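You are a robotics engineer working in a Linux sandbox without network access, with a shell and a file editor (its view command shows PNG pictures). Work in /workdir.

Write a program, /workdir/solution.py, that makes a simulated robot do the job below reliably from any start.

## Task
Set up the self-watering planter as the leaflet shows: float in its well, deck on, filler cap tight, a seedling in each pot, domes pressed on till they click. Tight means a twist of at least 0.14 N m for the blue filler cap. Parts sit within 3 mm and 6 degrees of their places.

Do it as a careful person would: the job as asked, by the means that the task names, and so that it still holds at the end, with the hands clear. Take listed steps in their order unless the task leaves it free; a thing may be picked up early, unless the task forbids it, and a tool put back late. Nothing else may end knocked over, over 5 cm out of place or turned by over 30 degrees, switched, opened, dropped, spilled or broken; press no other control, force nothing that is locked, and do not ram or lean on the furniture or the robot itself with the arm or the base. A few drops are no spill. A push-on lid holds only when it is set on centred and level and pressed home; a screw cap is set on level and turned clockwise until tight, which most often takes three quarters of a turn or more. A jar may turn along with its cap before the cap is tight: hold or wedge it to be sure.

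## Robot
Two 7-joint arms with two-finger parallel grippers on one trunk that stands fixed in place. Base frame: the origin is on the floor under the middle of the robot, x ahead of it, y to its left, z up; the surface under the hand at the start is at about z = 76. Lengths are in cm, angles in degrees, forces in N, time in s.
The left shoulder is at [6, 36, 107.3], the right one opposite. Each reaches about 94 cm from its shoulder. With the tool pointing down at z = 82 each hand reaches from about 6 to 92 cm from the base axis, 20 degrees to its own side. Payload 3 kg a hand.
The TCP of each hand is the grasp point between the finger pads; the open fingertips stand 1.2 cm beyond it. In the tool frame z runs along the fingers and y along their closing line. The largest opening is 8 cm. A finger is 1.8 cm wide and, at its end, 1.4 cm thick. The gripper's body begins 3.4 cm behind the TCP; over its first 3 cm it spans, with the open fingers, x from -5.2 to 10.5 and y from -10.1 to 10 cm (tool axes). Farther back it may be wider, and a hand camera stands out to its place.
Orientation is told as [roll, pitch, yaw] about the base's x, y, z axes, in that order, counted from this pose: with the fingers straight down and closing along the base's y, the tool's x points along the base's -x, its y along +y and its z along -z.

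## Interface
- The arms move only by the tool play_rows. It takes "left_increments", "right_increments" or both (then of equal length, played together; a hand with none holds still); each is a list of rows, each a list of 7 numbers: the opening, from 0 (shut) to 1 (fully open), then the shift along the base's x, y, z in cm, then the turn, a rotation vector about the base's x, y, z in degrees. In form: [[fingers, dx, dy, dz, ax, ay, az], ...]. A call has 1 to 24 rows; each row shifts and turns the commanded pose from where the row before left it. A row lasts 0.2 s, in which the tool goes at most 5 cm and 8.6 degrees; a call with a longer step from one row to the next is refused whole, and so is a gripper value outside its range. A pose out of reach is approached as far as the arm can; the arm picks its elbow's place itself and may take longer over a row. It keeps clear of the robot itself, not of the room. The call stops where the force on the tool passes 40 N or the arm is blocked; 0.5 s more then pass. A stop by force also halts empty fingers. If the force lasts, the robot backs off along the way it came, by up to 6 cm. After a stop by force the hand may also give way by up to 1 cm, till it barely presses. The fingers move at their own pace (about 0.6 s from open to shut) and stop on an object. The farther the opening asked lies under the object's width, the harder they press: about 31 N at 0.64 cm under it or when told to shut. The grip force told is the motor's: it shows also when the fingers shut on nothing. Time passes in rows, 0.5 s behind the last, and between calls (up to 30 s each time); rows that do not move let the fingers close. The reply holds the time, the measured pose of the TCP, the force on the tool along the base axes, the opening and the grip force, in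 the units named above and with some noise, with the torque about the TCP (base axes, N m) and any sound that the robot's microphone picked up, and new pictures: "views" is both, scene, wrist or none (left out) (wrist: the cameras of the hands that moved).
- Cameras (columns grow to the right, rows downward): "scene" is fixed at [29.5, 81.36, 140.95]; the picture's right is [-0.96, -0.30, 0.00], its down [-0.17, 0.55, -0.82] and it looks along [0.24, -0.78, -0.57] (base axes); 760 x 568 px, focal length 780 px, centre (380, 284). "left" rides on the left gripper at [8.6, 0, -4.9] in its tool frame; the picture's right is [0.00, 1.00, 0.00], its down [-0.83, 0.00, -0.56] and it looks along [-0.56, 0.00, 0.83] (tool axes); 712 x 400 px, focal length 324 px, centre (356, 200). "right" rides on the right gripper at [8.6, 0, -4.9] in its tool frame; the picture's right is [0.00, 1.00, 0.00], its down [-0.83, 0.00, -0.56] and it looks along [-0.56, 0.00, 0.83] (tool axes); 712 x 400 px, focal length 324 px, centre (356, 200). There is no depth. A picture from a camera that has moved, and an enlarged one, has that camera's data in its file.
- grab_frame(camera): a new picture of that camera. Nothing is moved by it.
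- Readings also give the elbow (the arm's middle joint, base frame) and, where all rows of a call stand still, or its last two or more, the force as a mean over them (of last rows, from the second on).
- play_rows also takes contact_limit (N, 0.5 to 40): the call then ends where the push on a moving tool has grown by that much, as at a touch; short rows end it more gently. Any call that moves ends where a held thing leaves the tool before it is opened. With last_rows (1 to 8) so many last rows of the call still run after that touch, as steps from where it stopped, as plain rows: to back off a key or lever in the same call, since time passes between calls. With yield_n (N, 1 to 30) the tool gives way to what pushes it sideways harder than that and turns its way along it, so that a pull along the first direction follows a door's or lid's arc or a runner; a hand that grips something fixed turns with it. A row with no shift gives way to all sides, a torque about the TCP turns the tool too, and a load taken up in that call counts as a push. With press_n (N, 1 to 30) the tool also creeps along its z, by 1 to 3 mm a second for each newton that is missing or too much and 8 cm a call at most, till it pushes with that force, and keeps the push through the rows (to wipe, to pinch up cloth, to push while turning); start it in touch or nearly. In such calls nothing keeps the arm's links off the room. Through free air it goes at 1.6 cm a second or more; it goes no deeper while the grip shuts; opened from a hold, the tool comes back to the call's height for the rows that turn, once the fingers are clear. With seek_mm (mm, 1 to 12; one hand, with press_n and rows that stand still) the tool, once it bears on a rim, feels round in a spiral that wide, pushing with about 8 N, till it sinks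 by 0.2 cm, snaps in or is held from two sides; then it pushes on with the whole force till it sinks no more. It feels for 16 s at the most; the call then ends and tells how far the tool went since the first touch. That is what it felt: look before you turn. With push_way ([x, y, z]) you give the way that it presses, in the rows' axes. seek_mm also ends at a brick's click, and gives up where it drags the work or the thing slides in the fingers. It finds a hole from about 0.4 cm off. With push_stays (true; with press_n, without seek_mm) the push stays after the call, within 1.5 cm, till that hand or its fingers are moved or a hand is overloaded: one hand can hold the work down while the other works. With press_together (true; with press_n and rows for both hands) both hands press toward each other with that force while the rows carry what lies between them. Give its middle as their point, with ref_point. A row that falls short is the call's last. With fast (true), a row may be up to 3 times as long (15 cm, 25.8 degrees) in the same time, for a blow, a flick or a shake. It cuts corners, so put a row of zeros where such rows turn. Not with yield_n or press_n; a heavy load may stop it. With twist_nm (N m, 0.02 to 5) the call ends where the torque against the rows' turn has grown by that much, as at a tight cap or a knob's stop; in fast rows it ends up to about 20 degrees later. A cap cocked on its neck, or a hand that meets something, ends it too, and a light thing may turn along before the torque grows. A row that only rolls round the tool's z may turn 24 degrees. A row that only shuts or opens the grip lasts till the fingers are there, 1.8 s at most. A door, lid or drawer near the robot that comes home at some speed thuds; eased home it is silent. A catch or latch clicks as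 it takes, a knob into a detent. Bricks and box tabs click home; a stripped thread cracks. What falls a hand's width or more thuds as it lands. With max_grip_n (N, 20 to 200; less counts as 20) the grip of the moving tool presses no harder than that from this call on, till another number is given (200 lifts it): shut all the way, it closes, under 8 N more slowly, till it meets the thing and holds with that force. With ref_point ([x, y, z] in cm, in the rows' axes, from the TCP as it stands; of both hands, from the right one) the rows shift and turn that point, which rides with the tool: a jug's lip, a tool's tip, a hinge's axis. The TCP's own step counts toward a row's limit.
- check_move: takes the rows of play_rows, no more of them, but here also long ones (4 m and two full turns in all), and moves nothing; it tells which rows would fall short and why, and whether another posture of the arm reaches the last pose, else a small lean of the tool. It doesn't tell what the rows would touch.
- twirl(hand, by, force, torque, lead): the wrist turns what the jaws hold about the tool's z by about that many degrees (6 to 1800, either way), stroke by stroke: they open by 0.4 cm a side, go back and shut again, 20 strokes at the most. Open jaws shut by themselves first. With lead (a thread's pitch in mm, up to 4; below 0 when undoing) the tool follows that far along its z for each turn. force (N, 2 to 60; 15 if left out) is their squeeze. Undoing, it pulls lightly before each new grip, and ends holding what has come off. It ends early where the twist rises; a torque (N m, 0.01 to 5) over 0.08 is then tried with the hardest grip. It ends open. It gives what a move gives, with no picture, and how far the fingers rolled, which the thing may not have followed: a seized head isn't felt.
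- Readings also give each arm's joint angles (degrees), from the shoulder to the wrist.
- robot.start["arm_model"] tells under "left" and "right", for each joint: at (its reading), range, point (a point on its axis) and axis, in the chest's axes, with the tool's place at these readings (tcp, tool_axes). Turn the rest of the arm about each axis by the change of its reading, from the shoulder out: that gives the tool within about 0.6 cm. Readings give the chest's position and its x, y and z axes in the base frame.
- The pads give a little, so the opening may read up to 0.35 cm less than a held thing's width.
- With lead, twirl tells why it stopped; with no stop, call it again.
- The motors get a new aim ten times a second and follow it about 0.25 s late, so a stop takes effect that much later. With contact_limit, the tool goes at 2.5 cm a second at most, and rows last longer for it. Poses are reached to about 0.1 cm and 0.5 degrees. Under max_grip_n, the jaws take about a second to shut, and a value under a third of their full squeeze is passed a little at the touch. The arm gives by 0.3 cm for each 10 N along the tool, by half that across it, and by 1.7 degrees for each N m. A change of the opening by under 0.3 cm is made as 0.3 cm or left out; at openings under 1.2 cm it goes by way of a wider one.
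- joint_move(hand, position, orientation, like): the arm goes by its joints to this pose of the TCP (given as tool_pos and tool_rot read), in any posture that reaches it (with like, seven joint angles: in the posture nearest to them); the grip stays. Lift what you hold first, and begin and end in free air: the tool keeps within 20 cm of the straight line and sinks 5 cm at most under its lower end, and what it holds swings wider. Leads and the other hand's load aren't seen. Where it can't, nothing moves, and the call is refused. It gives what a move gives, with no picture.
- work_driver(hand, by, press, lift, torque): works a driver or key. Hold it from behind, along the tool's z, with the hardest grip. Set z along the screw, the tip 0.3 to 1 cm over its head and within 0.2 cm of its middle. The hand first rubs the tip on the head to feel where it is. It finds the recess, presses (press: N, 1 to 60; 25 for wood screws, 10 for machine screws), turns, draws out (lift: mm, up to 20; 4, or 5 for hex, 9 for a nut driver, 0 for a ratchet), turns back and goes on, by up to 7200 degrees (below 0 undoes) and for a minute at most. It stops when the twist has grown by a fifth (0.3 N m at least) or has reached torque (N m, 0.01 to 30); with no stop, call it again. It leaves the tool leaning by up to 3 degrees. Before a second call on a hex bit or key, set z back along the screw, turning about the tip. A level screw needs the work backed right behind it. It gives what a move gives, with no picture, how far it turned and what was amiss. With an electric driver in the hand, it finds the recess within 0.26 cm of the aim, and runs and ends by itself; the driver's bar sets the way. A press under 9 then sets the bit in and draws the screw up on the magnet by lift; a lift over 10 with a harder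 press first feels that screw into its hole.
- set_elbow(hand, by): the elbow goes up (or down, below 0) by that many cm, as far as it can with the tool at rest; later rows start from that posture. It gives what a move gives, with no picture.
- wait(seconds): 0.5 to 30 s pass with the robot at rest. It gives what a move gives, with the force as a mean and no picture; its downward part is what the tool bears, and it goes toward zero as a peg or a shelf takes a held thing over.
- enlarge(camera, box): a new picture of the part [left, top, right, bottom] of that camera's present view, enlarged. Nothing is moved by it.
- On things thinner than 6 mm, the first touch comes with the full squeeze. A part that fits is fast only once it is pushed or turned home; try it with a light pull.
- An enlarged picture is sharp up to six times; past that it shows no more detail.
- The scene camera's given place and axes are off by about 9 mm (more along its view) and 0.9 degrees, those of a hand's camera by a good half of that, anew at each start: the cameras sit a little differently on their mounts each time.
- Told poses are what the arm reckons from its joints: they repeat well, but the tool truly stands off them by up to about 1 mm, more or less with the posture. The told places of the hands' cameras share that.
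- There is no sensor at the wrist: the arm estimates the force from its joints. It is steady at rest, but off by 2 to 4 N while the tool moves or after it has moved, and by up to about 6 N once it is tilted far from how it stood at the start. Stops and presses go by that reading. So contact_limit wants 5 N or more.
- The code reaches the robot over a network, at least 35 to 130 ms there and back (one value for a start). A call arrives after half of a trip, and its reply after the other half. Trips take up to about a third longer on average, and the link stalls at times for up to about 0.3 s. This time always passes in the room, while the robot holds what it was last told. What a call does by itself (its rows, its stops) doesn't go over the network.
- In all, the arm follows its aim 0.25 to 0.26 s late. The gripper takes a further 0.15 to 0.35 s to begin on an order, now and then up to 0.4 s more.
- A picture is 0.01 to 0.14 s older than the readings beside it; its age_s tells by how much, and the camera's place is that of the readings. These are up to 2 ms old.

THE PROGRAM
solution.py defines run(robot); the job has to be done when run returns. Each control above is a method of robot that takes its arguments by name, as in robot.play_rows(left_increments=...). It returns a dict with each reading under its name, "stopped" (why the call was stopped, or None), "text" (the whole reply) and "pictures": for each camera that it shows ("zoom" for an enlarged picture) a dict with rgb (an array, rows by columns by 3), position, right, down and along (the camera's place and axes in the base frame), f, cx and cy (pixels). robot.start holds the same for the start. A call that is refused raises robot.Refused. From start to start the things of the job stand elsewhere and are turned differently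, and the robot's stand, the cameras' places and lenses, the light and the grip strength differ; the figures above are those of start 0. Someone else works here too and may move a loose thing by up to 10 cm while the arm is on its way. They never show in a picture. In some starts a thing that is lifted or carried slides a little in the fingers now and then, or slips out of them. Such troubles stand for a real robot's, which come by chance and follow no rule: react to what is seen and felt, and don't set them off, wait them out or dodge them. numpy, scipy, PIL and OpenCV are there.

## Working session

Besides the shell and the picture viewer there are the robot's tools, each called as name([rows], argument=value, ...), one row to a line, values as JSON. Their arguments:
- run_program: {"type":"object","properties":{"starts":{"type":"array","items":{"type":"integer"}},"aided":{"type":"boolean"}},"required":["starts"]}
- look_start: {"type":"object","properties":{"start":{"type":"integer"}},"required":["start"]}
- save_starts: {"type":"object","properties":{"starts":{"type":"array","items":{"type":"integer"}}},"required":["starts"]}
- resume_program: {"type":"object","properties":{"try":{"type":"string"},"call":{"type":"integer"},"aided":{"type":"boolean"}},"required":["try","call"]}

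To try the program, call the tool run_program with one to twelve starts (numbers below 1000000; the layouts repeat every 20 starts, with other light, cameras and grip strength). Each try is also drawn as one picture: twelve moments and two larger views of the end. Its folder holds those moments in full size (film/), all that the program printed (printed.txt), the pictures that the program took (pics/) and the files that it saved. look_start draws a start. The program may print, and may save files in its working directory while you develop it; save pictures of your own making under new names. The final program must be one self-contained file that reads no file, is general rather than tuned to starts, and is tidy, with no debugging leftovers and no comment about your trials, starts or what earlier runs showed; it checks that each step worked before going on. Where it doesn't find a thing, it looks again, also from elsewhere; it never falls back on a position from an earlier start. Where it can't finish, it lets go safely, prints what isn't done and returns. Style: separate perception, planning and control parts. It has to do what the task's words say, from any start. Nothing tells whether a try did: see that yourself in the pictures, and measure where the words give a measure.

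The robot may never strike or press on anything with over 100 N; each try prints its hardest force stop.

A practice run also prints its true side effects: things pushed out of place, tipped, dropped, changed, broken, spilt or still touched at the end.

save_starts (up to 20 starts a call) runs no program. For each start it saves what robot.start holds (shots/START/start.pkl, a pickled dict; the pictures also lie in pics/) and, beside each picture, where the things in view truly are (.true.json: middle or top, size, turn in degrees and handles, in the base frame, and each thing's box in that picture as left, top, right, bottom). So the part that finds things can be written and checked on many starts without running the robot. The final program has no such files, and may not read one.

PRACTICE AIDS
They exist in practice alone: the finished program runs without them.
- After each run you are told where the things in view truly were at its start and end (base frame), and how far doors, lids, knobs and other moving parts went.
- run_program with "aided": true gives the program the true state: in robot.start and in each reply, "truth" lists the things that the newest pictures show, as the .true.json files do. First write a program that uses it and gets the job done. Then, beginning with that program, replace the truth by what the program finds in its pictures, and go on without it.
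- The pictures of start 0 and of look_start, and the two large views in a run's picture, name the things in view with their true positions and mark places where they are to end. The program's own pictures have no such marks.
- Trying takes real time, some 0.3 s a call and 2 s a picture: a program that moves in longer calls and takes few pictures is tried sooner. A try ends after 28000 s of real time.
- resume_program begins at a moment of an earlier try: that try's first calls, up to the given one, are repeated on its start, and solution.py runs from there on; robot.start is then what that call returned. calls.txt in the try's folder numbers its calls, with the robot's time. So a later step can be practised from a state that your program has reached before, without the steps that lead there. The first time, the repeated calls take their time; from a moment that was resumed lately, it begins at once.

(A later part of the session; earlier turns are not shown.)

```bash
cd /workdir && cat src/24_search.py src/40_kinematics.py dev/lib.py dev/t5.py dev/t7.py dev/collect.py
```

```text
# ======================================================================================================
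# Perception: finding things, by trying the ways in which they can rest
# ======================================================================================================

TABLE_Z = 76.0
SURE, LIKELY = 0.72, 0.48


def axis_rotations(step):
    """Rotations that point a round thing's axis in all directions, about that many degrees apart."""
    rotations = []
    for tilt in np.linspace(0, 180, int(round(180 / step)) + 1):
        for way in np.linspace(0, 360, max(1, int(round(360 / step * np.sin(np.radians(tilt))))), endpoint=False):
            rotations.append(turn(way * EZ) @ turn(tilt * EY))
    return rotations


def level_rotations(yaws):
    return list(turn(np.outer(yaws, EZ)))


class Ground:
    """The height of the table, or of the given things on it, all over the place of work."""

    CELL, LOW, HIGH = 0.25, np.array([10.0, -80.0]), np.array([120.0, 80.0])

    def __init__(self, things=()):
        self.heights = np.full(((self.HIGH - self.LOW) / self.CELL).astype(int), TABLE_Z, np.float32)
        for thing in things:
            shape = thing.shape
            inside = grid(*(np.linspace(a + 0.05, b - 0.05, int((b - a) / 0.2) + 1) for a, b in zip(shape.low, shape.high)))
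            points = thing.pose.to_world(inside[shape.distance(inside) < 0.05])
            np.maximum.at(self.heights, self.cells(points), points[:, 2] + 0.05)

    def cells(self, points):
        index = ((points[..., :2] - self.LOW) / self.CELL).astype(int).clip(0, np.array(self.heights.shape) - 1)
        return index[..., 0], index[..., 1]

    def under(self, points):
        return self.heights[self.cells(points)]

    def rest(self, shape, R, spots):
        """The origins of the shape, so turned, when it is let down with its middle over each spot."""
        skin = (shape.skin - shape.middle) @ R.T
        skin = skin[skin[:, 2] < skin[:, 2].min() + 2.5]
        skin = skin[::len(skin) // 60 + 1]
        z = (self.under(spots[:, None] + 0.93 * skin[:, :2]) - skin[:, 2]).max(axis=1)
        return np.c_[spots, z] - R @ shape.middle


class Search:
    """Looks for one kind of thing in some pictures."""

    def __init__(self, shape, views, ground, others=()):
        self.shape, self.views, self.ground, self.others = shape, views, ground, list(others)

    def scores(self, R, places, tolerance, others=()):
        """Colour and edge scores, from 0 to 1, of the shape at each place."""
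        thing = Thing(self.shape, Pose(places[len(places) // 2], R))
        shifts = places - thing.pose.p
        likeness, shown = sum(view.colour_scores(thing, shifts, tolerance) for view in self.views).swapaxes(0, 1)
        colour = np.prod(0.05 + 0.95 * likeness / (shown + 0.1), axis=0)
        if tolerance > 1:
            return colour, colour
        met, tried = zip(*(view.edge_scores(thing, shifts, tolerance, others) for view in self.views))
        return colour, sum(met) / (sum(tried) + 15)

    def scan(self, rotations, centre, half, tolerance):
        """The best resting pose for each rotation, near that centre, with its score; the best come first."""
        spots = grid(span(half, tolerance), span(half, tolerance)) + centre[:2]
        found = []
        for R in rotations:
            places = self.ground.rest(self.shape, R, spots)
            colour, edges = self.scores(R, places, tolerance)
            score = colour ** 0.3 * edges ** 0.7
            found.append((score.max(), Pose(places[score.argmax()], R)))
        return sorted(found, key=lambda entry: -entry[0])

    def polish(self, pose, tilt):
        """Fits a pose to the edges and tells how well the pictures then bear it out, from 0 to 1."""
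        thing = Thing(self.shape, pose)
        near = [other for other in self.others if other.distance(thing.middle) < 12 + norm(self.shape.high)]
        fit = Fit([thing], self.views, near, [Belief(pose, (1, 1, 0.2), (tilt, tilt, 10))]).run(0.45, 0.3, 0.2, 0.12)
        colour, edges = self.scores(thing.pose.R, thing.pose.p[None], 0.15, near)
        thing.score = float(colour[0] ** 0.2 * (edges[0] * fit.support()) ** 0.4)
        return thing

    def best(self, poses, *tilts):
        return max((self.polish(pose, tilt) for pose in poses for tilt in tilts), key=lambda thing: thing.score)

    def long_thing(self, centre, half, tilts=(0.3,)):
        """The best place for a long thing that stands about level, anywhere near that centre."""
        found = self.scan(level_rotations(np.arange(0, 360, 10)), centre, half, 2.0)
        for count, yaws, reach, tolerance in ((6, span(7.5, 2.5), 2.4, 0.6), (4, span(2, 1), 0.9, 0.3)):
            found = [self.scan(level_rotations(pose.yaw + yaws), pose.to_world(self.shape.middle), reach, tolerance)[0]
                     for _, pose in found[:count]]
            found.sort(key=lambda entry: -entry[0])
        pose = self.best([pose for _, pose in found[:3]], *tilts).pose
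        variants = [Pose(R=turn(180 * EZ)), Pose(), Pose(0.45 * EY), Pose(-0.45 * EY)]
        level = Pose(self.ground.rest(self.shape, turn(pose.yaw * EZ), pose.to_world(self.shape.middle)[None, :2])[0],
                     turn(pose.yaw * EZ))
        return self.best([start @ variant for start in (pose, level) for variant in variants], max(tilts))

    def round_thing(self, centre, half=2.4, again=True):
        """The best pose for a round part near that centre: standing, or else in any way that it can lie."""
        standing = self.polish(self.scan([np.eye(3)], centre, half, 0.3)[0][1], 4)
        if standing.score > SURE and standing.pose.tilt < 4:
            return standing
        lying = self.best([pose for _, pose in self.scan(axis_rotations(18)[1:], centre, half, 0.4)[:5]], 12)
        thing = lying if lying.score > standing.score + 0.02 else standing
        if again and thing.score > 0.3 and abs(thing.middle - centre)[:2].max() > half - 0.5:
            return max(thing, self.round_thing(thing.middle, half, False), key=lambda thing: thing.score)
        return thing

    def spots(self, low, high, count):
        """The places where the shape's own colours gather in all pictures, the clearest first."""
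        xy = grid(np.arange(low[0], high[0], 0.8), np.arange(low[1], high[1], 0.8))
        points = np.vstack([np.c_[xy, self.ground.under(xy) + z] for z in np.linspace(0.9, self.shape.height - 0.9, 3)])
        name = self.shape.patches[0][0]
        white = [other for other in self.others if other.shape in (TROUGH, LEAFLET) and name == "white line"]
        total, seen = np.zeros(len(points)), np.zeros(len(points))
        for view in self.views:
            level = 1 + int(view.f > 500)
            clear = view.clear_of(view.fingers + white, level)
            blur = max(0.6 * self.shape.radius * view.f / 38 / 2 ** level, 1)
            here, around = (cv2.GaussianBlur(view.colour(name, level) * clear, (0, 0), n * blur) for n in (1, 3))
            votes = (here - around).clip(0) * (1 - around) ** 4
            row, column, inside = view.cells(points, np.zeros((1, 3)), level)
            inside &= clear[row, column]
            total += (np.log(votes[row, column] + 0.02) * inside)[0]
            seen += inside[0]
        votes = np.exp((total + np.log(0.02)) / (seen + 1))
        for other in self.others:
            votes[other.distance(points) < (1.5 if other.shape is LEAFLET else 0.3)] = 0
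        found = []
        while len(found) < count and votes.max() > 0.03:
            found.append(points[votes.argmax()])
            votes[norm((points - found[-1])[:, :2]) < 3.2] = 0
        return found


def calibrate(things, views, others):
    """Finds how the cameras sit on their mounts, from things that many of their pictures show."""
    def aligned(view, half):
        shifts = grid(span(half, 0.2), span(half, 0.2), span(half, 0.6)) @ view.eye.R.T
        return shifts[np.argmax(sum(view.edge_scores(thing, shifts, 0.2, others, 200)[0] for thing in things))]

    views = [view for view in views if sum(len(view.outline(thing, others)[0]) for thing in things) > 130 * len(things)]
    fit = Fit(things, views, others, [Belief(thing.pose, (0.5, 0.5, 0.15), (0.5, 0.5, 3)) for thing in things], {view.camera for view in views})
    for half in (1.3, 0.6):
        fit.shifts = np.array([aligned(view, half) for view in views]).reshape(-1, 3)
        fit.run(0.3)
    return fit.run(0.25, 0.2, 0.15, 0.1, 0.1).support()


def clearest_views(views, point, others, count):
    """Those of the pictures that show the surroundings of that point best."""
    around = point + grid((-1.5, 1.5), (-1.5, 1.5), (0, 1.5))
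    merits = [view.shows(around, others).mean() ** 2 * min(view.scale(point), 30) ** 0.5 for view in views]
    return [views[i] for i in np.argsort(merits)[::-1][:count] if merits[i] > 0.5]


# ======================================================================================================
# Planning: the arm's reach
# ======================================================================================================

class Kinematics:
    """One arm's joints, from the model that the robot tells. Works on many poses at once."""

    def __init__(self, hand, start):
        model = start["arm_model"][hand]
        chest = Pose(start["chest position"], np.array(start["chest axes"]).T)
        self.side = SIDE[hand]
        self.rest = np.array(model["at"])
        self.limits = np.array(model["range"])
        self.points = chest.to_world(model["point"])
        self.axes = unit(np.array(model["axis"]) @ chest.R.T)
        self.tool = chest @ Pose(model["tcp"], Rotation.from_matrix(np.array(model["tool_axes"]).T).as_matrix())

    def forward(self, q):
        """TCP places and rotations, and the joints' points and axes, for joint angles (n, 7)."""
        R, t = np.tile(np.eye(3), (len(q), 1, 1)), np.zeros((len(q), 3))
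        points, axes = [], []
        for j in range(7):
            points.append(R @ self.points[j] + t)
            axes.append(R @ self.axes[j])
            R = R @ turn((q[:, j:j + 1] - self.rest[j]) * self.axes[j])
            t = points[-1] - R @ self.points[j]
        return R @ self.tool.p + t, R @ self.tool.R, np.stack(points, 1), np.stack(axes, 1)

    def coordinates(self, p, R):
        """Tool poses as rows of place, swing from straight down, and yaw counted within the wrist's range."""
        lean = swing(-EZ, R[..., 2])
        level = turn(-lean) @ R
        yaw = np.degrees(np.arctan2(-level[..., 1, 0], -level[..., 0, 0]))
        out = p - self.points[0]
        middle = np.degrees(np.arctan2(out[..., 1], out[..., 0])) + self.side * self.limits[6].mean()
        return np.concatenate([p, lean, (middle + wrap(yaw - middle))[..., None]], axis=-1)

    @staticmethod
    def poses(coordinates):
        return coordinates[..., :3], turn(coordinates[..., 3:6]) @ turn(coordinates[..., 6:] * EZ) @ TOOL_DOWN

    def solve(self, p, R):
        """Joint angles for tool poses, followed from the rest posture, and the degrees left to the nearest limit."""
        q = np.tile(self.rest, (len(p), 1))
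        first, last = self.coordinates(self.tool.p, self.tool.R), self.coordinates(p, R)
        for share in np.r_[np.linspace(0, 1, 15)[1:], np.ones(5)]:
            aim_p, aim_R = self.poses(first + share * (last - first))
            now_p, now_R, points, axes = self.forward(q)
            miss = np.c_[(aim_p - now_p) / 30, np.radians(turn_vector(aim_R @ now_R.transpose(0, 2, 1)))]
            J = np.concatenate([np.cross(axes, now_p[:, None] - points) / 30, axes], axis=2)
            step = J @ np.linalg.solve(J.transpose(0, 2, 1) @ J + 2e-3 * np.eye(6), miss[..., None])
            q = q + np.degrees(np.clip(step[..., 0], -0.6, 0.6))
        room = np.minimum(q - self.limits[:, 0], self.limits[:, 1] - q).min(axis=1)
        room = np.minimum.reduce([room, q[:, 3] - 38, 125 - abs(q[:, 4]), q[:, 5] + 5])
        return q, np.where(norm(miss) < 0.01, room, -90.0)

    def reaches(self, pose, room=4.0):
        return self.solve(pose.p[None], pose.R[None])[1][0] > room

    def between(self, a, b, step, turn_step):
        """The tool poses after a, up to b, no farther apart than the given steps."""
        first, last = self.coordinates(a.p, a.R), self.coordinates(b.p, b.R)
        change = last - first
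        turning = norm([norm(change[3:6]), change[6]]) * (1 + 0.2 * (norm(change[3:6]) > 5))
        n = int(np.ceil(max(norm(change[:3]) / step, turning / turn_step, 1)))
        return [Pose(p, R) for p, R in zip(*self.poses(first + np.linspace(0, 1, n + 1)[1:, None] * change))]


import glob,pickle,time,sys,os
os.environ['OMP_NUM_THREADS']='1';os.environ['OPENBLAS_NUM_THREADS']='1'
for _f in sorted(glob.glob('/workdir/src/[0-9]*.py')): exec(compile(open(_f).read(),_f,'exec'))
np.set_printoptions(precision=2,suppress=True,linewidth=170);cv2.setNumThreads(1)
KIND={'white planter trough':TROUGH,'cork float':FLOAT,'green planter deck':DECK,'small clay pot':POT,'basil seedling plug':PLUG,'clear dome':DOME,'blue filler cap':CAP,'planter leaflet':LEAFLET}
def load(s):
    L=pickle.load(open(sorted(glob.glob(f'/workdir/runs/01[234]_start{s}/log.pkl'))[-1],'rb'))
    cams={h:Camera() for h in HANDS};V=[];T={}
    for l in L:
        v=View(cams[l['cam']],l['pic'],Pose(*l['tool']),l['opening']);v.tag=l['tag'];v.hand=l['cam'];v.aim=l['aim'];V.append(v)
        for t in l['truth']:
            if t['name'] in KIND and not any(k[0]==t['name'] and norm(np.subtract(k[1],t['centre']))<1 for k in T): T[t['name'],tuple(t['centre'])]=t
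    th=[]
    for t in T.values():
        sh=KIND[t['name']];R=turn(t['yaw']*EZ);a=Thing(sh,Pose(np.array(t['centre'])-R@sh.middle,R));a.tilt=t['tilt'];a.centre=np.array(t['centre']);th.append(a)
    d=[t for t in th if t.shape is DECK][0]
    b=Thing(BOARD,Pose([d.pose.p[0]-5.8,d.pose.p[1],76],turn(-90*EZ)));b.tilt=0;b.centre=b.middle;th.append(b)
    return cams,V,th
def draw(v,things,others=None,check=True):
    im=v.rgb.copy()
    for t in things:
        P,px,n=v.outline(t,things if others is None else others)
        if not len(P): continue
        near=max(.06*v.scale(t.middle),.8);o,f=v.edges_near(px,n,2*near);ok=f&(abs(o)<near)
        for p,k in zip(px,ok): cv2.circle(im,(int(p[0]*16),int(p[1]*16)),14,(0,255,255) if k else (255,0,255),-1,cv2.LINE_AA,4)
    return im
def save(ims,cols=2,sc=1,name='a'):
    ims=[cv2.resize(i,None,fx=sc,fy=sc,interpolation=cv2.INTER_AREA) for i in ims];ims+=[0*ims[0]]*(-len(ims)%cols)
    cv2.imwrite(f'/workdir/v/{name}.png',np.vstack([np.hstack(ims[i:i+cols]) for i in range(0,len(ims),cols)])[...,::-1])
def of(th,sh): return [t for t in th if t.shape is sh]
"detection on logged surveys"
exec(open('/workdir/dev/lib.py').read())
def align(view,things,others,half=1.3,tol=.2):
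    shifts=grid(span(half,tol),span(half,tol),span(half,3*tol))@view.eye.R.T
    sc=sum(view.edge_scores(t,shifts,tol,others,200)[0] for t in things)
    return shifts[np.argmax(sc)]
def err(t,th):
    o=min(of(th,t.shape) or [t],key=lambda o:norm(o.centre-t.middle) if hasattr(o,'centre') else 0)
    if not hasattr(o,'centre'): return f'{t.name[:2]} s{t.score:.2f} ?'
    return f"{t.name[:2]} s{t.score:.2f} e{norm(o.centre-t.middle):.2f} t{t.pose.tilt:.0f}/{o.tilt}"+('' if t.shape.round else f' y{wrap(t.pose.yaw-o.pose.yaw):.0f}')
def big(s):
    cams,V,th=load(s);t0=time.time();out=[]
    first=[v for v in V if v.tag=='first'];sv=[v for v in V if v.tag in('first','survey')];cv=[v for v in V if v.tag in('first','survey','cal')]
    for v in first: v.camera.balance(v)
    board=Search(BOARD,first,Ground()).long_thing(np.array([65,0]),30);G=Ground([board])
    vs=clearest_views(sv,board.middle,[],6)
    bars=Ground([board]);bars.heights+=1.2
    deck=Search(DECK,vs,bars).long_thing(board.middle,24);out+=[err(board,th),err(deck,th)]
    s1=calibrate([deck],cv,[])
    trough=Search(TROUGH,vs,G).long_thing(board.middle,24,(.3,4))
    things=[deck,trough];s2=calibrate(things,cv,things)
    board=Search(BOARD,sv,Ground(),things).long_thing(board.middle,2)
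    leaf=Search(LEAFLET,sv[::2],Ground(),things).long_thing(board.middle,36)
    print(s,*out,*[err(t,th) for t in(board,deck,trough,leaf)],'sup %.2f %.2f %.1fs'%(s1,s2,time.time()-t0),sep=' | ')
    return cams,V,th,sv,[board,deck,trough,leaf]
if __name__=='__main__':
  for s in map(int,sys.argv[1:]):
    cams,V,th,sv,kn=big(s)
    pickle.dump(({h:(c.mount.p,c.mount.R,c.cast) for h,c in cams.items()},[(t.pose.p,t.pose.R) for t in kn]),open(f'/workdir/dev/big{s}.pkl','wb'))
__name__='x';exec(open('/workdir/dev/t5.py').read())
def cached(s):
    cams,V,th=load(s);c,k=pickle.load(open(f'/workdir/dev/big{s}.pkl','rb'))
    for h in cams: cams[h].mount=Pose(*c[h][:2]);cams[h].cast=c[h][2]
    return cams,V,th,[v for v in V if v.tag in('first','survey')],[Thing(sh,Pose(*p)) for sh,p in zip((BOARD,DECK,TROUGH,LEAFLET),k)]
if sys.argv[0].endswith('t7.py'):
 for s in map(int,sys.argv[1:]):
    cams,V,th,sv,kn=cached(s);t0=time.time();board=kn[0];G=Ground([board]);out=[]
    for sh,n in((POT,3),(PLUG,3),(CAP,1),(FLOAT,1),(DOME,3)):
        sp=Search(sh,sv,G,kn[1:]).spots(board.middle[:2]-[26,48],board.middle[:2]+[22,48],n+4);k=0
        for p in sp:
            t=Search(sh,clearest_views(sv,p,kn[1:],5),G,kn[1:]).round_thing(p)
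            o=min(of(th,sh),key=lambda o:norm(o.centre-t.middle));e=norm(o.centre-t.middle)
            bad=e>.35 or abs(t.pose.tilt-o.tilt)>6
            out.append(f'{sh.name[:2]}{t.score*100:.0f}'+(f'(t{t.pose.tilt:.0f}/{o.tilt})' if (o.tilt or bad) and e<3 else '')+(f'!e{e:.1f}' if bad else ''))
            if t.score>LIKELY: kn.append(t);k+=1
            if k==n: break
    print(s,*out,'%.0fs'%(time.time()-t0))
import pickle
class Hand:
    def __init__(s,robot,h):
        s.r=robot;s.h=h;s.k=Kinematics(h,robot.start);s.upd(robot.start);s.g=1
    def upd(s,r):
        s.last=r;s.pose=Pose(r[s.h+'_tool_pos'],Rotation.from_euler('xyz',r[s.h+'_tool_rot'],degrees=True).as_matrix()@TOOL_DOWN)
    def go(s,b):
        P=[s.pose]+s.k.between(s.pose,b,4.5,8)
        rows=[[s.g,*map(float,b.p-a.p),*map(float,turn_vector(b.R@a.R.T))] for a,b in zip(P,P[1:])]
        rows+=[[s.g,0,0,0,0,0,0]]
        for i in range(0,len(rows),24): s.upd(s.r.play_rows(**{s.h+'_increments':rows[i:i+24]}))
        q,room=s.k.solve(b.p[None],b.R[None])
        e=norm(s.pose.p-b.p); dq=abs(q[0]-s.last[s.h+'_joint angles']).max()
        if e>.3 or s.last['stopped']: print('MISS',s.h,b.p.round(1),round(e,2),q[0].round(),room.round(),s.last[s.h+'_joint angles'],s.last['stopped'])
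    def aim(s,P,yaw,lean,d):
        R=tool_rotation(yaw,lean);b=Pose(np.array(P)-R@(np.array([8.6,0,-4.9])+d*np.array([-.562,0,.827])),R)
        for i in range(30):
            if s.k.reaches(b): break
            o=(b.p-s.k.points[0])*[1,1,0];b=b.shifted(1.5*unit(o)*np.sign(55-norm(o)))
        s.go(b)
    def snap(s,log,tag,P=None,half=None):
        if P is None: r=s.r.grab_frame(camera=s.h)
        else:
            q=s.pose.to_local(P)-[8.6,0,-4.9];a=q@[-.562,0,.827];u,v=356+323.6*q[1]/a,200+323.6*(q@[-.827,0,-.562])/a
            hh=np.clip(323.6*half/a,200/6,199);hw=hh*1.78;u=np.clip(u,hw,712-hw);v=np.clip(v,hh,400-hh)
            r=s.r.enlarge(camera=s.h,box=[float(x) for x in(u-hw,v-hh,u+hw,v+hh)])
        p=list(r['pictures'].values())[0]
        log.append(dict(cam=s.h,tag=tag,pic=p,tool=(s.pose.p,s.pose.R),opening=s.last[s.h+'_opening'],truth=r.get('truth'),aim=P))
def run(robot):
    log=[];H={h:Hand(robot,h) for h in HANDS}
    seen=[t for t in robot.start['truth']]
    deck=[t for t in seen if 'deck' in t['name']][0]; B=np.array([deck['centre'][0]-5.8,deck['centre'][1],77])
    for h in HANDS: H[h].go(Pose([38,48*SIDE[h],108],TOOL_DOWN))
    for h in HANDS:
        a=H[h];s=SIDE[h]
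        a.go(Pose([45,14*s,112],TOOL_DOWN));a.snap(log,'first')
        for x,y,yaw,lean,d in [(2,10,0,15,42),(3,12,45,-10,36),(3,10,0,-22,36),(3,8,-45,-5,36),(10,27,-55,-5,38),(8,30,0,-15,34),(-8,20,0,-20,34)]:
            a.aim(B+[x,y*s,0],yaw*s,lean,d);a.snap(log,'survey')
            if y<15: a.snap(log,'cal',B+[1,0,2],11)
        things={(t['name'],tuple(t['centre'])):t for l in log for t in l['truth'] if 'centre' in t}
        for t in things.values():
            if t['name'].split()[-1] in (('pot','plug') if s>0 else('dome','cap','float')) and 'coffee' not in t['name']:
                for yaw,lean,d in [(15,-8,24),(-15,12,23)]:
                    a.aim(t['centre'],yaw,lean,d);a.snap(log,t['name'].split()[-1],t['centre'],4.6)
        a.go(Pose([38,48*s,108],TOOL_DOWN))
    pickle.dump(log,open('log.pkl','wb'))
```

```bash
cd /workdir && cat summ.txt && cat dev/x0.py && cat dev/e8.py dev/e9.py; cat par.sh mont.py sheet.py
```

```text
===== 0 L [52.91, 32.06, 109.75] R [49.5, -17.03, 102.43] chest [0.01, 0.0, 107.3] f 780.3 323.6 323.6
   plug [48.1,22.5,80.4] [56.5,24.0,80.4] [62.3,25.2,80.4]
   cap [70.7,-23.1,76.7]
   dome [49.3,-21.2,79.4] [56.2,-14.0,79.4] [63.6,-13.0,79.4]
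   other coffee pot[57.0,-36.3,80.5]
   float [71.0,-14.3,78.8]
   deck [62.3,5.0,79.3] yaw-90
   leaflet [76.4,25.6,89.3] yaw-90
   board [56.5,5.0,77.1] yaw-90
   pot [48.1,32.7,79.1] [55.4,33.2,79.1] [63.7,31.2,79.1]
   trough [51.3,5.0,80.0] yaw-90
===== 1 L [54.06, 13.96, 110.84] R [59.29, -32.74, 107.06] chest [0.0, 0.01, 107.32] f 780.3 323.6 323.6
   plug [49.3,9.0,80.4] [54.7,9.3,80.4] [63.7,9.0,80.4]
   cap [53.4,-36.4,77.8]
   dome [44.8,-29.5,79.0] TILT19 [60.2,-35.4,79.4] [70.2,-33.4,78.3]
   float [72.0,-14.1,78.8]
   deck [62.3,-10.0,79.3] yaw-90
   leaflet [76.4,10.6,89.3] yaw-90
   pot [47.6,16.7,79.1] [56.0,19.7,79.1] [63.7,16.2,79.1]
   other soda bottle[82.0,-31.0,85.7] soda stand head[83.0,-18.0,114.5]
   trough [51.3,-10.0,80.0] yaw-90
===== 2 L [62.36, 24.85, 109.39] R [58.58, -27.57, 105.79] chest [0.0, -0.01, 107.29] f 519.0 323.6 323.6
   plug [63.3,21.3,80.4] [71.8,17.7,80.4] [78.7,19.0,80.4]
   cap [69.1,-17.0,77.8]
   dome [61.9,-24.2,79.4] [84.2,-19.2,78.3] [87.2,-7.7,78.3]
   other coffee pot[72.0,-41.3,80.5]
   float [72.1,-26.2,79.9]
   deck [77.3,0.0,79.3] yaw-90
   leaflet [91.4,20.6,89.3] yaw-90
   board [71.5,0.0,77.1] yaw-90
   pot [58.3,29.3,78.0] TILT79 [69.0,32.7,78.0] TILT78 [78.7,26.2,79.1]
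   trough [66.3,0.0,80.0] yaw-90
===== 3 L [52.29, 11.26, 103.58] R [46.57, -33.34, 104.43] chest [0.02, 0.0, 107.27] f 749.1 323.6 323.6
   plug [54.0,8.7,80.4] [61.2,8.8,80.4] [68.4,8.8,80.4]
   cap [73.8,-22.3,76.7]
   dome [56.1,-32.5,79.4] [64.6,-31.8,79.4] [73.9,-33.8,78.9] TILT15
   other coffee pot[62.0,-51.3,80.5]
   float [74.8,-14.1,78.8]
   deck [67.1,-10.2,79.3] yaw-90
   leaflet [81.4,10.6,89.3] yaw-90
   board [61.3,-10.2,77.1] yaw-90
   pot [53.2,18.3,79.1] [61.1,16.0,79.1] [68.3,16.0,79.1]
   trough [56.1,-10.3,80.0] yaw-90
===== 4 L [62.98, 27.97, 112.93] R [57.63, -22.31, 113.34] chest [-0.01, -0.0, 107.3] f 639.2 323.6 323.6
   plug [45.7,23.5,77.6] TILT84 [61.5,24.9,80.4] [63.3,16.6,80.4]
   cap [72.1,-20.1,77.6] TILT37
   dome [49.6,-27.3,79.0] TILT18 [75.8,-12.6,78.3] [76.0,-30.5,78.3]
   float [62.6,-29.9,79.9]
   deck [67.3,0.0,79.3] yaw-90
   leaflet [81.4,20.6,89.3] yaw-90
   pot [51.7,33.7,78.0] TILT79 [58.7,34.3,78.0] TILT79 [68.7,26.2,79.1]
   other soda siphon stand gas button[88.0,-8.0,117.0] soda stand head[88.0,-8.0,114.5]
   trough [52.4,0.7,80.0] yaw90
===== 5 L [46.38, 36.5, 113.34] R [64.92, -18.51, 112.23] chest [0.01, -0.0, 107.31] f 533.7 323.6 323.6
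   plug [60.4,26.6,80.4] [66.9,30.6,80.4] [73.7,29.0,80.4]
   cap [78.5,2.0,76.7]
   dome [54.7,-20.6,78.9] TILT16 [67.0,-12.1,79.4] [73.4,-6.8,79.4]
   other coffee pot[67.0,-31.3,80.5] soda siphon stand gas button[93.0,2.0,117.0] soda stand head[93.0,2.0,114.5]
   float [80.6,-6.2,78.8]
   deck [72.3,10.0,79.3] yaw-90
   pot [52.7,31.7,78.0] TILT79 [66.5,36.2,79.1] [73.7,36.2,79.1]
   trough [61.3,10.0,80.0] yaw-90
===== 6 L [54.24, 11.7, 107.3] R [47.45, -25.24, 112.17] chest [-0.01, 0.01, 107.28] f 780.3 323.6 323.6
   plug [41.0,13.5,77.6] TILT84 [56.5,14.0,80.4] [63.7,14.0,80.4]
   cap [68.8,-26.4,76.7]
   dome [51.1,-28.7,79.4] [59.4,-24.9,79.4] [67.2,-33.8,79.0] TILT22
   float [68.9,-19.3,78.8]
   deck [62.3,-5.0,79.3] yaw-90
   leaflet [76.4,15.6,89.3] yaw-90
   board [56.5,-5.0,77.1] yaw-90
   pot [49.3,21.2,79.1] [56.5,21.2,79.1] [63.7,21.2,79.1]
   other soda stand head[83.0,-13.0,114.5]
   trough [49.1,-5.2,80.0] yaw93
===== 7 L [44.75, 30.51, 108.22] R [51.43, -13.77, 110.38] chest [-0.01, 0.01, 107.29] f 638.1 323.6 323.6
   plug [49.3,29.0,80.4] [56.5,29.0,80.4] [63.7,29.0,80.4]
   cap [68.6,-7.1,76.7]
   dome [47.2,-21.8,78.9] TILT16 [61.0,-14.5,79.4] [69.8,-17.4,78.3]
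   other coffee pot[57.0,-31.3,80.5]
   float [53.8,-9.8,79.9]
   deck [62.3,10.0,79.3] yaw-90
   leaflet [76.4,30.6,89.3] yaw-90
   board [56.5,10.0,77.1] yaw-90
   pot [46.7,37.8,79.1] [56.5,36.2,79.1] [63.7,36.2,79.1]
   trough [51.3,10.0,80.0] yaw-90
===== 8 L [43.24, 32.42, 103.27] R [56.6, -18.7, 104.27] chest [-0.01, 0.01, 107.29] f 747.1 323.6 323.6
   plug [58.6,26.7,80.4] [66.5,29.0,80.4] [73.7,29.0,80.4]
   cap [68.9,-6.5,77.8]
   dome [59.3,-16.2,79.4] [66.5,-16.2,79.4] [81.4,-14.9,78.3]
   other coffee pot[67.0,-31.3,80.5] soda bottle[92.0,-11.0,85.7]
   float [81.1,-8.5,78.8]
   deck [72.3,10.0,79.3] yaw-90
   board [66.5,10.0,77.1] yaw-90
   pot [54.8,40.7,78.0] [63.0,37.8,79.1] [73.7,36.2,79.1]
   trough [61.3,10.0,80.0] yaw-90
===== 9 L [56.71, 27.87, 107.39] R [54.43, -19.13, 108.03] chest [-0.01, 0.01, 107.31] f 765.2 323.6 323.6
   plug [55.4,20.0,80.4] [63.0,20.2,80.4] [68.7,19.0,80.4]
   cap [57.0,-18.8,77.8]
   dome [52.6,-26.5,79.4] [66.5,-24.2,79.4] [76.8,-23.1,78.3]
   float [77.9,-13.4,78.8]
   deck [67.3,0.0,79.3] yaw-90
   leaflet [81.4,20.6,89.3] yaw-90
   board [61.5,0.0,77.1] yaw-90
   pot [54.3,26.2,79.1] [61.2,29.2,79.1] [68.7,26.2,79.1]
   other soda stand head[88.0,-8.0,114.5]
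   trough [49.9,-4.4,79.9] yaw-140 TILT4
===== 10 L [60.39, 22.27, 102.8] R [52.63, -27.97, 112.74] chest [-0.0, -0.01, 107.3] f 711.3 323.6 323.6
   plug [62.8,11.8,80.4] [73.4,8.5,80.4] [78.7,9.0,80.4]
   cap [67.0,-28.8,77.8]
   other candle snuffer[72.7,51.3,78.2] lighter trigger[66.6,55.5,78.8]
   dome [65.3,-34.7,79.4] [74.2,-32.9,79.4] [86.9,-25.2,78.3]
   float [74.1,-39.5,79.9]
   deck [77.3,-10.0,79.3] yaw-90
   leaflet [91.4,10.6,89.3] yaw-90
   pot [62.7,18.4,79.1] [71.5,16.2,79.1] [77.7,19.1,79.1]
   trough [66.3,-10.0,80.0] yaw-90
===== 11 L [52.91, 13.98, 103.31] R [50.93, -32.67, 107.32] chest [0.01, 0.01, 107.3] f 780.3 323.6 323.6
   plug [51.3,13.7,77.6] TILT84 [63.2,12.8,80.4] [73.7,14.0,80.4]
   cap [82.0,-22.2,76.7]
   dome [57.7,-35.7,79.0] TILT22 [64.9,-25.2,79.4] [80.9,-28.6,78.3]
   other coffee pot[67.0,-46.3,80.5]
   float [75.0,-24.3,79.9]
   deck [72.3,-5.0,79.3] yaw-90
   leaflet [86.4,15.6,89.3] yaw-90
   board [66.5,-5.0,77.1] yaw-90
   pot [58.0,23.2,79.1] [66.8,23.8,79.1] [73.7,21.2,79.1]
   trough [61.3,-5.0,80.0] yaw-90
===== 12 L [53.03, 28.43, 112.12] R [63.57, -21.05, 109.01] chest [0.0, -0.01, 107.3] f 780.3 323.6 323.6
   plug [64.3,24.0,80.4] [71.5,24.0,80.4] [76.9,21.8,80.4]
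   cap [70.6,-13.5,77.8]
   dome [61.8,-16.9,79.4] [84.9,-14.5,78.3] [87.7,-24.0,78.3]
   other coffee pot[72.0,-36.3,80.5] soda siphon stand gas button[98.0,-3.0,117.0] soda stand head[98.0,-3.0,114.5]
   float [79.9,-27.0,78.8]
   deck [77.3,5.0,79.3] yaw-90
   pot [62.5,32.5,79.1] [74.1,38.9,78.0] TILT79 [78.7,31.2,79.1]
   trough [63.1,4.9,80.0] yaw-107
===== 13 L [56.54, 14.46, 102.45] R [50.67, -36.26, 104.49] chest [0.01, -0.0, 107.3] f 685.7 323.6 323.6
   plug [46.5,3.9,77.6] TILT84 [62.1,10.4,80.4] [68.7,9.0,80.4]
   cap [74.1,-22.0,76.7]
   dome [51.6,-37.3,79.4] [65.0,-36.9,79.4] [77.1,-39.9,78.3]
   other coffee pot[62.0,-51.3,80.5]
   float [78.6,-34.3,78.8]
   deck [67.3,-10.0,79.3] yaw-90
   leaflet [81.4,10.6,89.3] yaw-90
   board [61.5,-10.0,77.1] yaw-90
   pot [47.3,16.0,78.0] TILT79 [62.1,19.3,79.1] [68.7,16.2,79.1]
   trough [53.6,-12.0,80.0] yaw-93
===== 14 L [48.97, 20.33, 110.3] R [58.1, -31.17, 108.35] chest [-0.0, 0.0, 107.29] f 590.7 323.6 323.6
   plug [41.0,15.5,77.6] TILT84 [51.7,14.0,80.4] [63.7,14.0,80.4]
   cap [56.6,-24.2,77.8]
   dome [46.6,-26.0,79.4] [56.5,-31.2,79.4] [71.6,-34.8,78.3]
   other coffee pot[57.0,-46.3,80.5] soda siphon stand gas button[83.0,-13.0,117.0] soda stand head[83.0,-13.0,114.5]
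   float [64.2,-24.4,79.9]
   deck [62.3,-5.0,79.3] yaw-90
   pot [50.0,28.7,78.0] TILT79 [56.5,21.2,79.1] [63.7,21.2,79.1]
   trough [45.4,-5.7,79.9] yaw119 TILT6
===== 15 L [65.91, 17.15, 110.21] R [45.11, -28.75, 102.5] chest [-0.0, -0.01, 107.3] f 773.2 323.6 323.6
   plug [51.4,5.9,77.6] TILT84 [66.5,9.0,80.4] [73.7,9.0,80.4]
   cap [80.3,-23.5,76.7]
   dome [49.4,-30.6,78.3] TILT150 [64.1,-37.6,79.4] [78.9,-34.5,78.3]
   other coffee pot[67.0,-51.3,80.5]
   float [81.6,-29.2,78.8]
   deck [72.3,-10.0,79.3] yaw-90
   leaflet [86.4,10.6,89.3] yaw-90
   board [66.5,-10.0,77.1] yaw-90
   pot [56.9,17.2,79.1] [66.5,16.2,79.1] [73.7,16.2,79.1]
   trough [61.3,-10.0,80.0] yaw-90
===== 16 L [58.32, 33.21, 105.05] R [57.44, -21.55, 106.89] chest [-0.01, -0.02, 107.3] f 663.0 323.6 323.6
   plug [56.4,24.0,77.6] TILT84 [69.6,21.2,80.4] [78.7,24.0,80.4]
   cap [67.0,-13.8,77.8]
   dome [54.7,-21.5,78.3] TILT150 [78.1,-17.6,79.4] [86.5,-16.4,78.3]
   other coffee pot[72.0,-36.3,80.5]
   float [83.6,-27.0,78.8]
   deck [77.3,5.0,79.3] yaw-90
   leaflet [91.4,25.6,89.3] yaw-90
   board [71.5,5.0,77.1] yaw-90
   pot [65.9,38.0,78.0] TILT79 [72.7,27.8,79.1] [77.1,38.7,78.0] TILT79
   trough [60.8,2.8,79.9] yaw-127 TILT5
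===== 17 L [55.15, 20.89, 113.3] R [65.66, -23.7, 108.29] chest [0.0, 0.0, 107.31] f 727.0 323.6 323.6
   plug [50.5,19.9,80.4] [56.5,19.0,80.4] [63.7,19.0,80.4]
   cap [59.3,-26.5,77.8]
   dome [49.3,-26.2,79.4] [66.4,-32.5,78.3] [68.5,-21.2,78.9] TILT17
   float [73.6,-2.7,78.8]
   deck [62.3,0.0,79.3] yaw-90
   pot [43.2,30.7,78.0] TILT79 [56.8,28.4,79.1] [63.7,26.2,79.1]
   other soda bottle[82.0,-21.0,85.7] soda siphon stand[86.3,-8.0,98.0] soda stand head[83.0,-8.0,114.5]
   trough [51.3,0.0,80.0] yaw-90
===== 18 L [53.41, 27.2, 105.9] R [56.98, -22.86, 105.84] chest [0.01, -0.02, 107.29] f 780.3 323.6 323.6
   plug [56.9,21.9,77.6] TILT84 [71.5,19.0,80.4] [78.7,19.0,80.4]
   cap [86.0,-17.8,76.7]
   dome [65.1,-21.0,79.4] [74.0,-19.7,79.4] [83.3,-23.9,79.0] TILT19
   other coffee pot[72.0,-41.3,80.5]
   float [83.2,-31.1,78.8]
   deck [77.3,0.0,79.3] yaw-90
   leaflet [91.4,20.6,89.3] yaw-90
   board [71.5,0.0,77.1] yaw-90
   pot [63.8,29.6,79.1] [72.8,25.9,79.1] [78.7,26.2,79.1]
   trough [66.3,0.0,80.0] yaw-90
===== 19 L [49.22, 31.09, 112.27] R [65.85, -12.09, 108.59] chest [0.01, 0.01, 107.32] f 704.6 323.6 323.6
   plug [63.0,28.1,80.4] [64.1,46.1,77.6] TILT84 [70.3,29.2,80.4]
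   cap [85.3,-2.9,76.7]
   dome [64.3,-16.2,79.4] [71.5,-16.2,79.4] [86.9,-12.3,78.3]
   other coffee pot[72.0,-31.3,80.5] soda bottle[97.0,-11.0,85.7]
   float [80.2,-10.9,79.9]
   deck [77.3,10.0,79.3] yaw-90
   board [71.5,10.0,77.1] yaw-90
   pot [69.8,22.6,79.1] [71.5,36.2,79.1] [78.7,36.2,79.1]
   trough [64.6,3.3,80.0] yaw86
import numpy as np, time, pickle
from scipy.spatial.transform import Rotation as Rot
R0=np.diag([-1.,1,-1])
def rpy(r,p,y): return Rot.from_euler('xyz',[r,p,y],degrees=True).as_matrix()@R0
def ori(yaw,tilt=0):
    # tilt>0: fingers point toward the tool's former -x (forward), camera side down
    return Rot.from_euler('z',yaw,degrees=True).as_matrix()@Rot.from_euler('y',-tilt,degrees=True).as_matrix()@R0
class X:
    def __init__(s,robot):
        s.r=robot; s.st={}; s.log=[]; s.upd(robot.start); s.g={h:min(1,s.st[h+'_opening']/8) for h in('left','right')}
    def upd(s,r):
        for k,v in r.items():
            if k.startswith(('left_','right_')) or k=='truth': s.st[k]=v
        s.last=r; return r
    def pose(s,h): return np.array(s.st[h+'_tool_pos']),rpy(*s.st[h+'_tool_rot'])
    def rows(s,h,p,R=None,step=4.5,rstep=8):
        p0,R_=s.pose(h)
        d=np.array(p,float)-p0; w=np.zeros(3) if R is None else Rot.from_matrix(R@R_.T).as_rotvec(degrees=True)
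        n=int(max(1,np.ceil(np.linalg.norm(d)/step),np.ceil(np.linalg.norm(w)/rstep)))
        return [[s.g[h],*map(float,d/n),*map(float,w/n)]]*n
    def play(s,h,rows,**k):
        for i in range(0,len(rows),24):
            r=s.upd(s.r.play_rows(**{h+'_increments':rows[i:i+24]},**k))
            if r['stopped']: break
        return r
    def go(s,h,p,R=None,step=4.5,rstep=8,**k): return s.play(h,s.rows(h,p,R,step,rstep),**k)
    def grip(s,h,cm,**k):
        s.g[h]=cm/8; return s.play(h,[[s.g[h],0,0,0,0,0,0]]*2,**k)
    def snap(s,c,box=None,tag=''):
        r=s.r.grab_frame(camera=c) if box is None else s.r.enlarge(camera=c,box=[float(b) for b in box])
        p=list(r['pictures'].values())[0]
        s.log.append(dict(cam=c,tag=tag,pic=p,st={k:v for k,v in s.st.items()},truth=r.get('truth'))); return p
    def save(s): pickle.dump(s.log,open('log.pkl','wb'))
    def things(s,name,r=None): return [t for t in (r or s.r.start)['truth'] if name in t['name']]
    def proj(s,h,P):
        p,R=s.pose(h); q=R.T@(np.array(P)-p)-[8.6,0,-4.9]
        a=q@[-.562,0,.827]; return np.array([356+323.6*q[1]/a,200+323.6*(q@[-.827,0,-.562])/a]),a
    def zoom(s,h,P,half,tag=''):
        (u,v),a=s.proj(h,P); hh=max(200/6,323.6*half/a); hw=hh*1.78
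        u=np.clip(u,hw,712-hw); v=np.clip(v,hh,400-hh)
        return s.snap(h,[u-hw,v-hh,u+hw,v+hh],tag)
    def aim(s,h,P,dist,R,**k):
        "camera axis through P"
        s.go(h,np.array(P)-R@(np.array([8.6,0,-4.9])+dist*np.array([-.562,0,.827])),R,**k)
    def show(s,h): print(h,{k[len(h)+1:]:v for k,v in s.st.items() if k.startswith(h)})
    def say(s,h,tag=''):
        r=s.last; extra=[l for l in r['text'].split('\n') if not l.startswith(('left_','right_','chest','time_s')) and 'joints allow' not in l]
        print(tag,h[0],s.st[h+'_tool_pos'],s.st[h+'_tool_rot'],'F',s.st[h+'_contact_force'],'T',s.st[h+'_ft_torque'],'op',s.st[h+'_opening'],s.st[h+'_grasp_force'],extra)
    def truth(s,name,near=None):
        t=s.things(name,s.r.grab_frame(camera='scene'))
        if near is not None: t=sorted(t,key=lambda t:np.linalg.norm(np.array(t['centre'][:2])-near[:2]))[:1]
        for q in t: print('   truth',q['name'],q['centre'],q['yaw'],q['tilt'],q['foot_top_z'])
        return t
    def up(s,h,z,**k): p,_=s.pose(h); return s.go(h,[p[0],p[1],z],**k)
    def pick(s,h,p,R,op,grip=20,zs=92):
        s.g[h]=op/8; s.go(h,[p[0],p[1],zs],R); s.go(h,[p[0],p[1],p[2]+1.5],R,step=3); s.go(h,p,R,step=1); s.say(h,'at')
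        s.grip(h,0,max_grip_n=grip); s.say(h,'grip'); s.up(h,zs,step=3); s.say(h,'lifted')
def run(robot):
    robot.start.update(robot.wait(seconds=.5)); x=X(robot)
    h='right'; H=[np.array(d) for d in([61.22,18.98],[61.3,12.53],[61.3,6.17])]
    D=[[59.3,-16.2,77.1],[66.5,-16.15,77.1],[81.4,-14.9,76]]
    for i,(p,q) in enumerate(zip(D,H)):
        x.pick(h,np.add(p,[0,0,2.2]),ori(0),6.6,grip=20); 
        if i==0: x.snap(h,[206,200,506,400],'held dome')
        q=q+[[0,0],[.15,0],[.3,0]][i]
        x.go(h,[*q,94],ori(-90)); x.go(h,[*q,88],step=2);
        if i==0: x.snap(h,[186,180,526,400],'over')
        x.go(h,[*q,85],step=.4,contact_limit=5); x.say(h,'down'); x.truth('dome',q)
        if i==0:
            for f in (6,10,14,18,22,26):
                x.play(h,[[0,0,0,0,0,0,0]]*6,press_n=f); x.say(h,'press%d'%f); x.truth('dome',q)
                if 'click' in x.last['text']: break
            x.grip(h,6); x.up(h,94); x.truth('dome',q)
        else:
            x.grip(h,6); x.up(h,91.5); x.truth('dome',q); x.grip(h,0); x.go(h,[*q,88],step=.4,contact_limit=5); x.say(h,'touch')
            for f in (6,10,14,18,22,26,30):
                x.play(h,[[0,0,0,0,0,0,0]]*6,press_n=f); x.say(h,'press%d'%f); x.truth('dome',q)
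                if 'click' in x.last['text']: break
            x.up(h,94); x.truth('dome',q)
    x.g[h]=1;x.go(h,[55,12,95],ori(0)); x.snap(h,tag='domes')
    for q in H: x.zoom(h,[*q,85.5],4,'dome on')
    x.save()
def run(robot):
    x=X(robot); h='right'
    x.go('left',[40,45,108])
    # probe the table with a tilted hand
    for yaw,tilt,op in [(90,0,0),(90,15,0),(90,25,0),(90,35,0),(90,45,0),(-90,-30,0),(-90,-45,0),(-90,-55,0),(-90,-65,0),(-90,-75,0),(-90,-85,0),(-90,-65,8)]:
        x.g[h]=op/8; P=[36,-5]
        x.go(h,[*P,92],ori(yaw,tilt)); x.go(h,[*P,82.5+(2 if tilt>30 or tilt<-70 else 0)],ori(yaw,tilt),step=2)
        r=x.go(h,[*P,76.5],step=.4,contact_limit=6)
        p,R=x.pose(h); print(yaw,tilt,op,'tcp height %.2f'%(p[2]-76),x.st[h+'_tool_rot'],x.st[h+'_joint angles'],(r['stopped'] or '')[:70])
        x.up(h,92)
    # look at the right hand from the left hand
    x.g[h]=.5; x.go(h,[45,-8,100],ori(0))
    for P,d,R in [([45,-8,108],45,ori(-90,55)),([45,-8,103],30,ori(-90,55))]:
        x.aim('left',P,d,R); x.snap('left',tag='hand'); x.zoom('left',P,14 if d>40 else 6,'hand')
    x.go(h,[45,-8,100],ori(90)); x.aim('left',[45,-8,106],42,ori(-90,55)); x.zoom('left',[45,-8,108],14,'hand90');x.zoom('left',[45,-8,102],5,'hand90')
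    x.save()
#!/bin/bash
# par.sh script  -> runs it over all 20 starts on two cores
cd /workdir; python $1 0 1 2 3 4 5 6 7 8 9 > v/o1.txt 2>&1 & python $1 10 11 12 13 14 15 16 17 18 19 > v/o2.txt 2>&1; wait; cat v/o1.txt v/o2.txt
import sys
from PIL import Image
def mont(out,files,cols=2,scale=1.0):
    ims=[Image.open(f).convert('RGB') for f in files]
    if scale!=1: ims=[i.resize((int(i.width*scale),int(i.height*scale)),Image.LANCZOS) for i in ims]
    w=max(i.width for i in ims);h=max(i.height for i in ims)
    rows=(len(ims)+cols-1)//cols
    W=Image.new('RGB',(w*cols,h*rows))
    for k,i in enumerate(ims): W.paste(i,((k%cols)*w,(k//cols)*h))
    W.save(out)
if __name__=='__main__':
    mont(sys.argv[1],sys.argv[4:],int(sys.argv[2]),float(sys.argv[3]))
import sys,pickle,numpy as np,cv2
L=pickle.load(open(sys.argv[1],'rb')); sc=float(sys.argv[2]); cols=int(sys.argv[3])
if len(sys.argv)>4: L=[L[i] for i in eval(sys.argv[4])]
ims=[]
for i,l in enumerate(L):
    im=l['pic']['rgb']; im=cv2.resize(im,(int(712*sc),int(400*sc)),interpolation=cv2.INTER_AREA).copy(); cv2.putText(im,f"{i} {l['tag']}",(4,14),0,.5,(255,255,0),1); ims.append(im)
ims+=[0*ims[0]]*(-len(ims)%cols)
cv2.imwrite('/workdir/v/a.png',np.vstack([np.hstack(ims[i:i+cols]) for i in range(0,len(ims),cols)])[...,::-1])
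```

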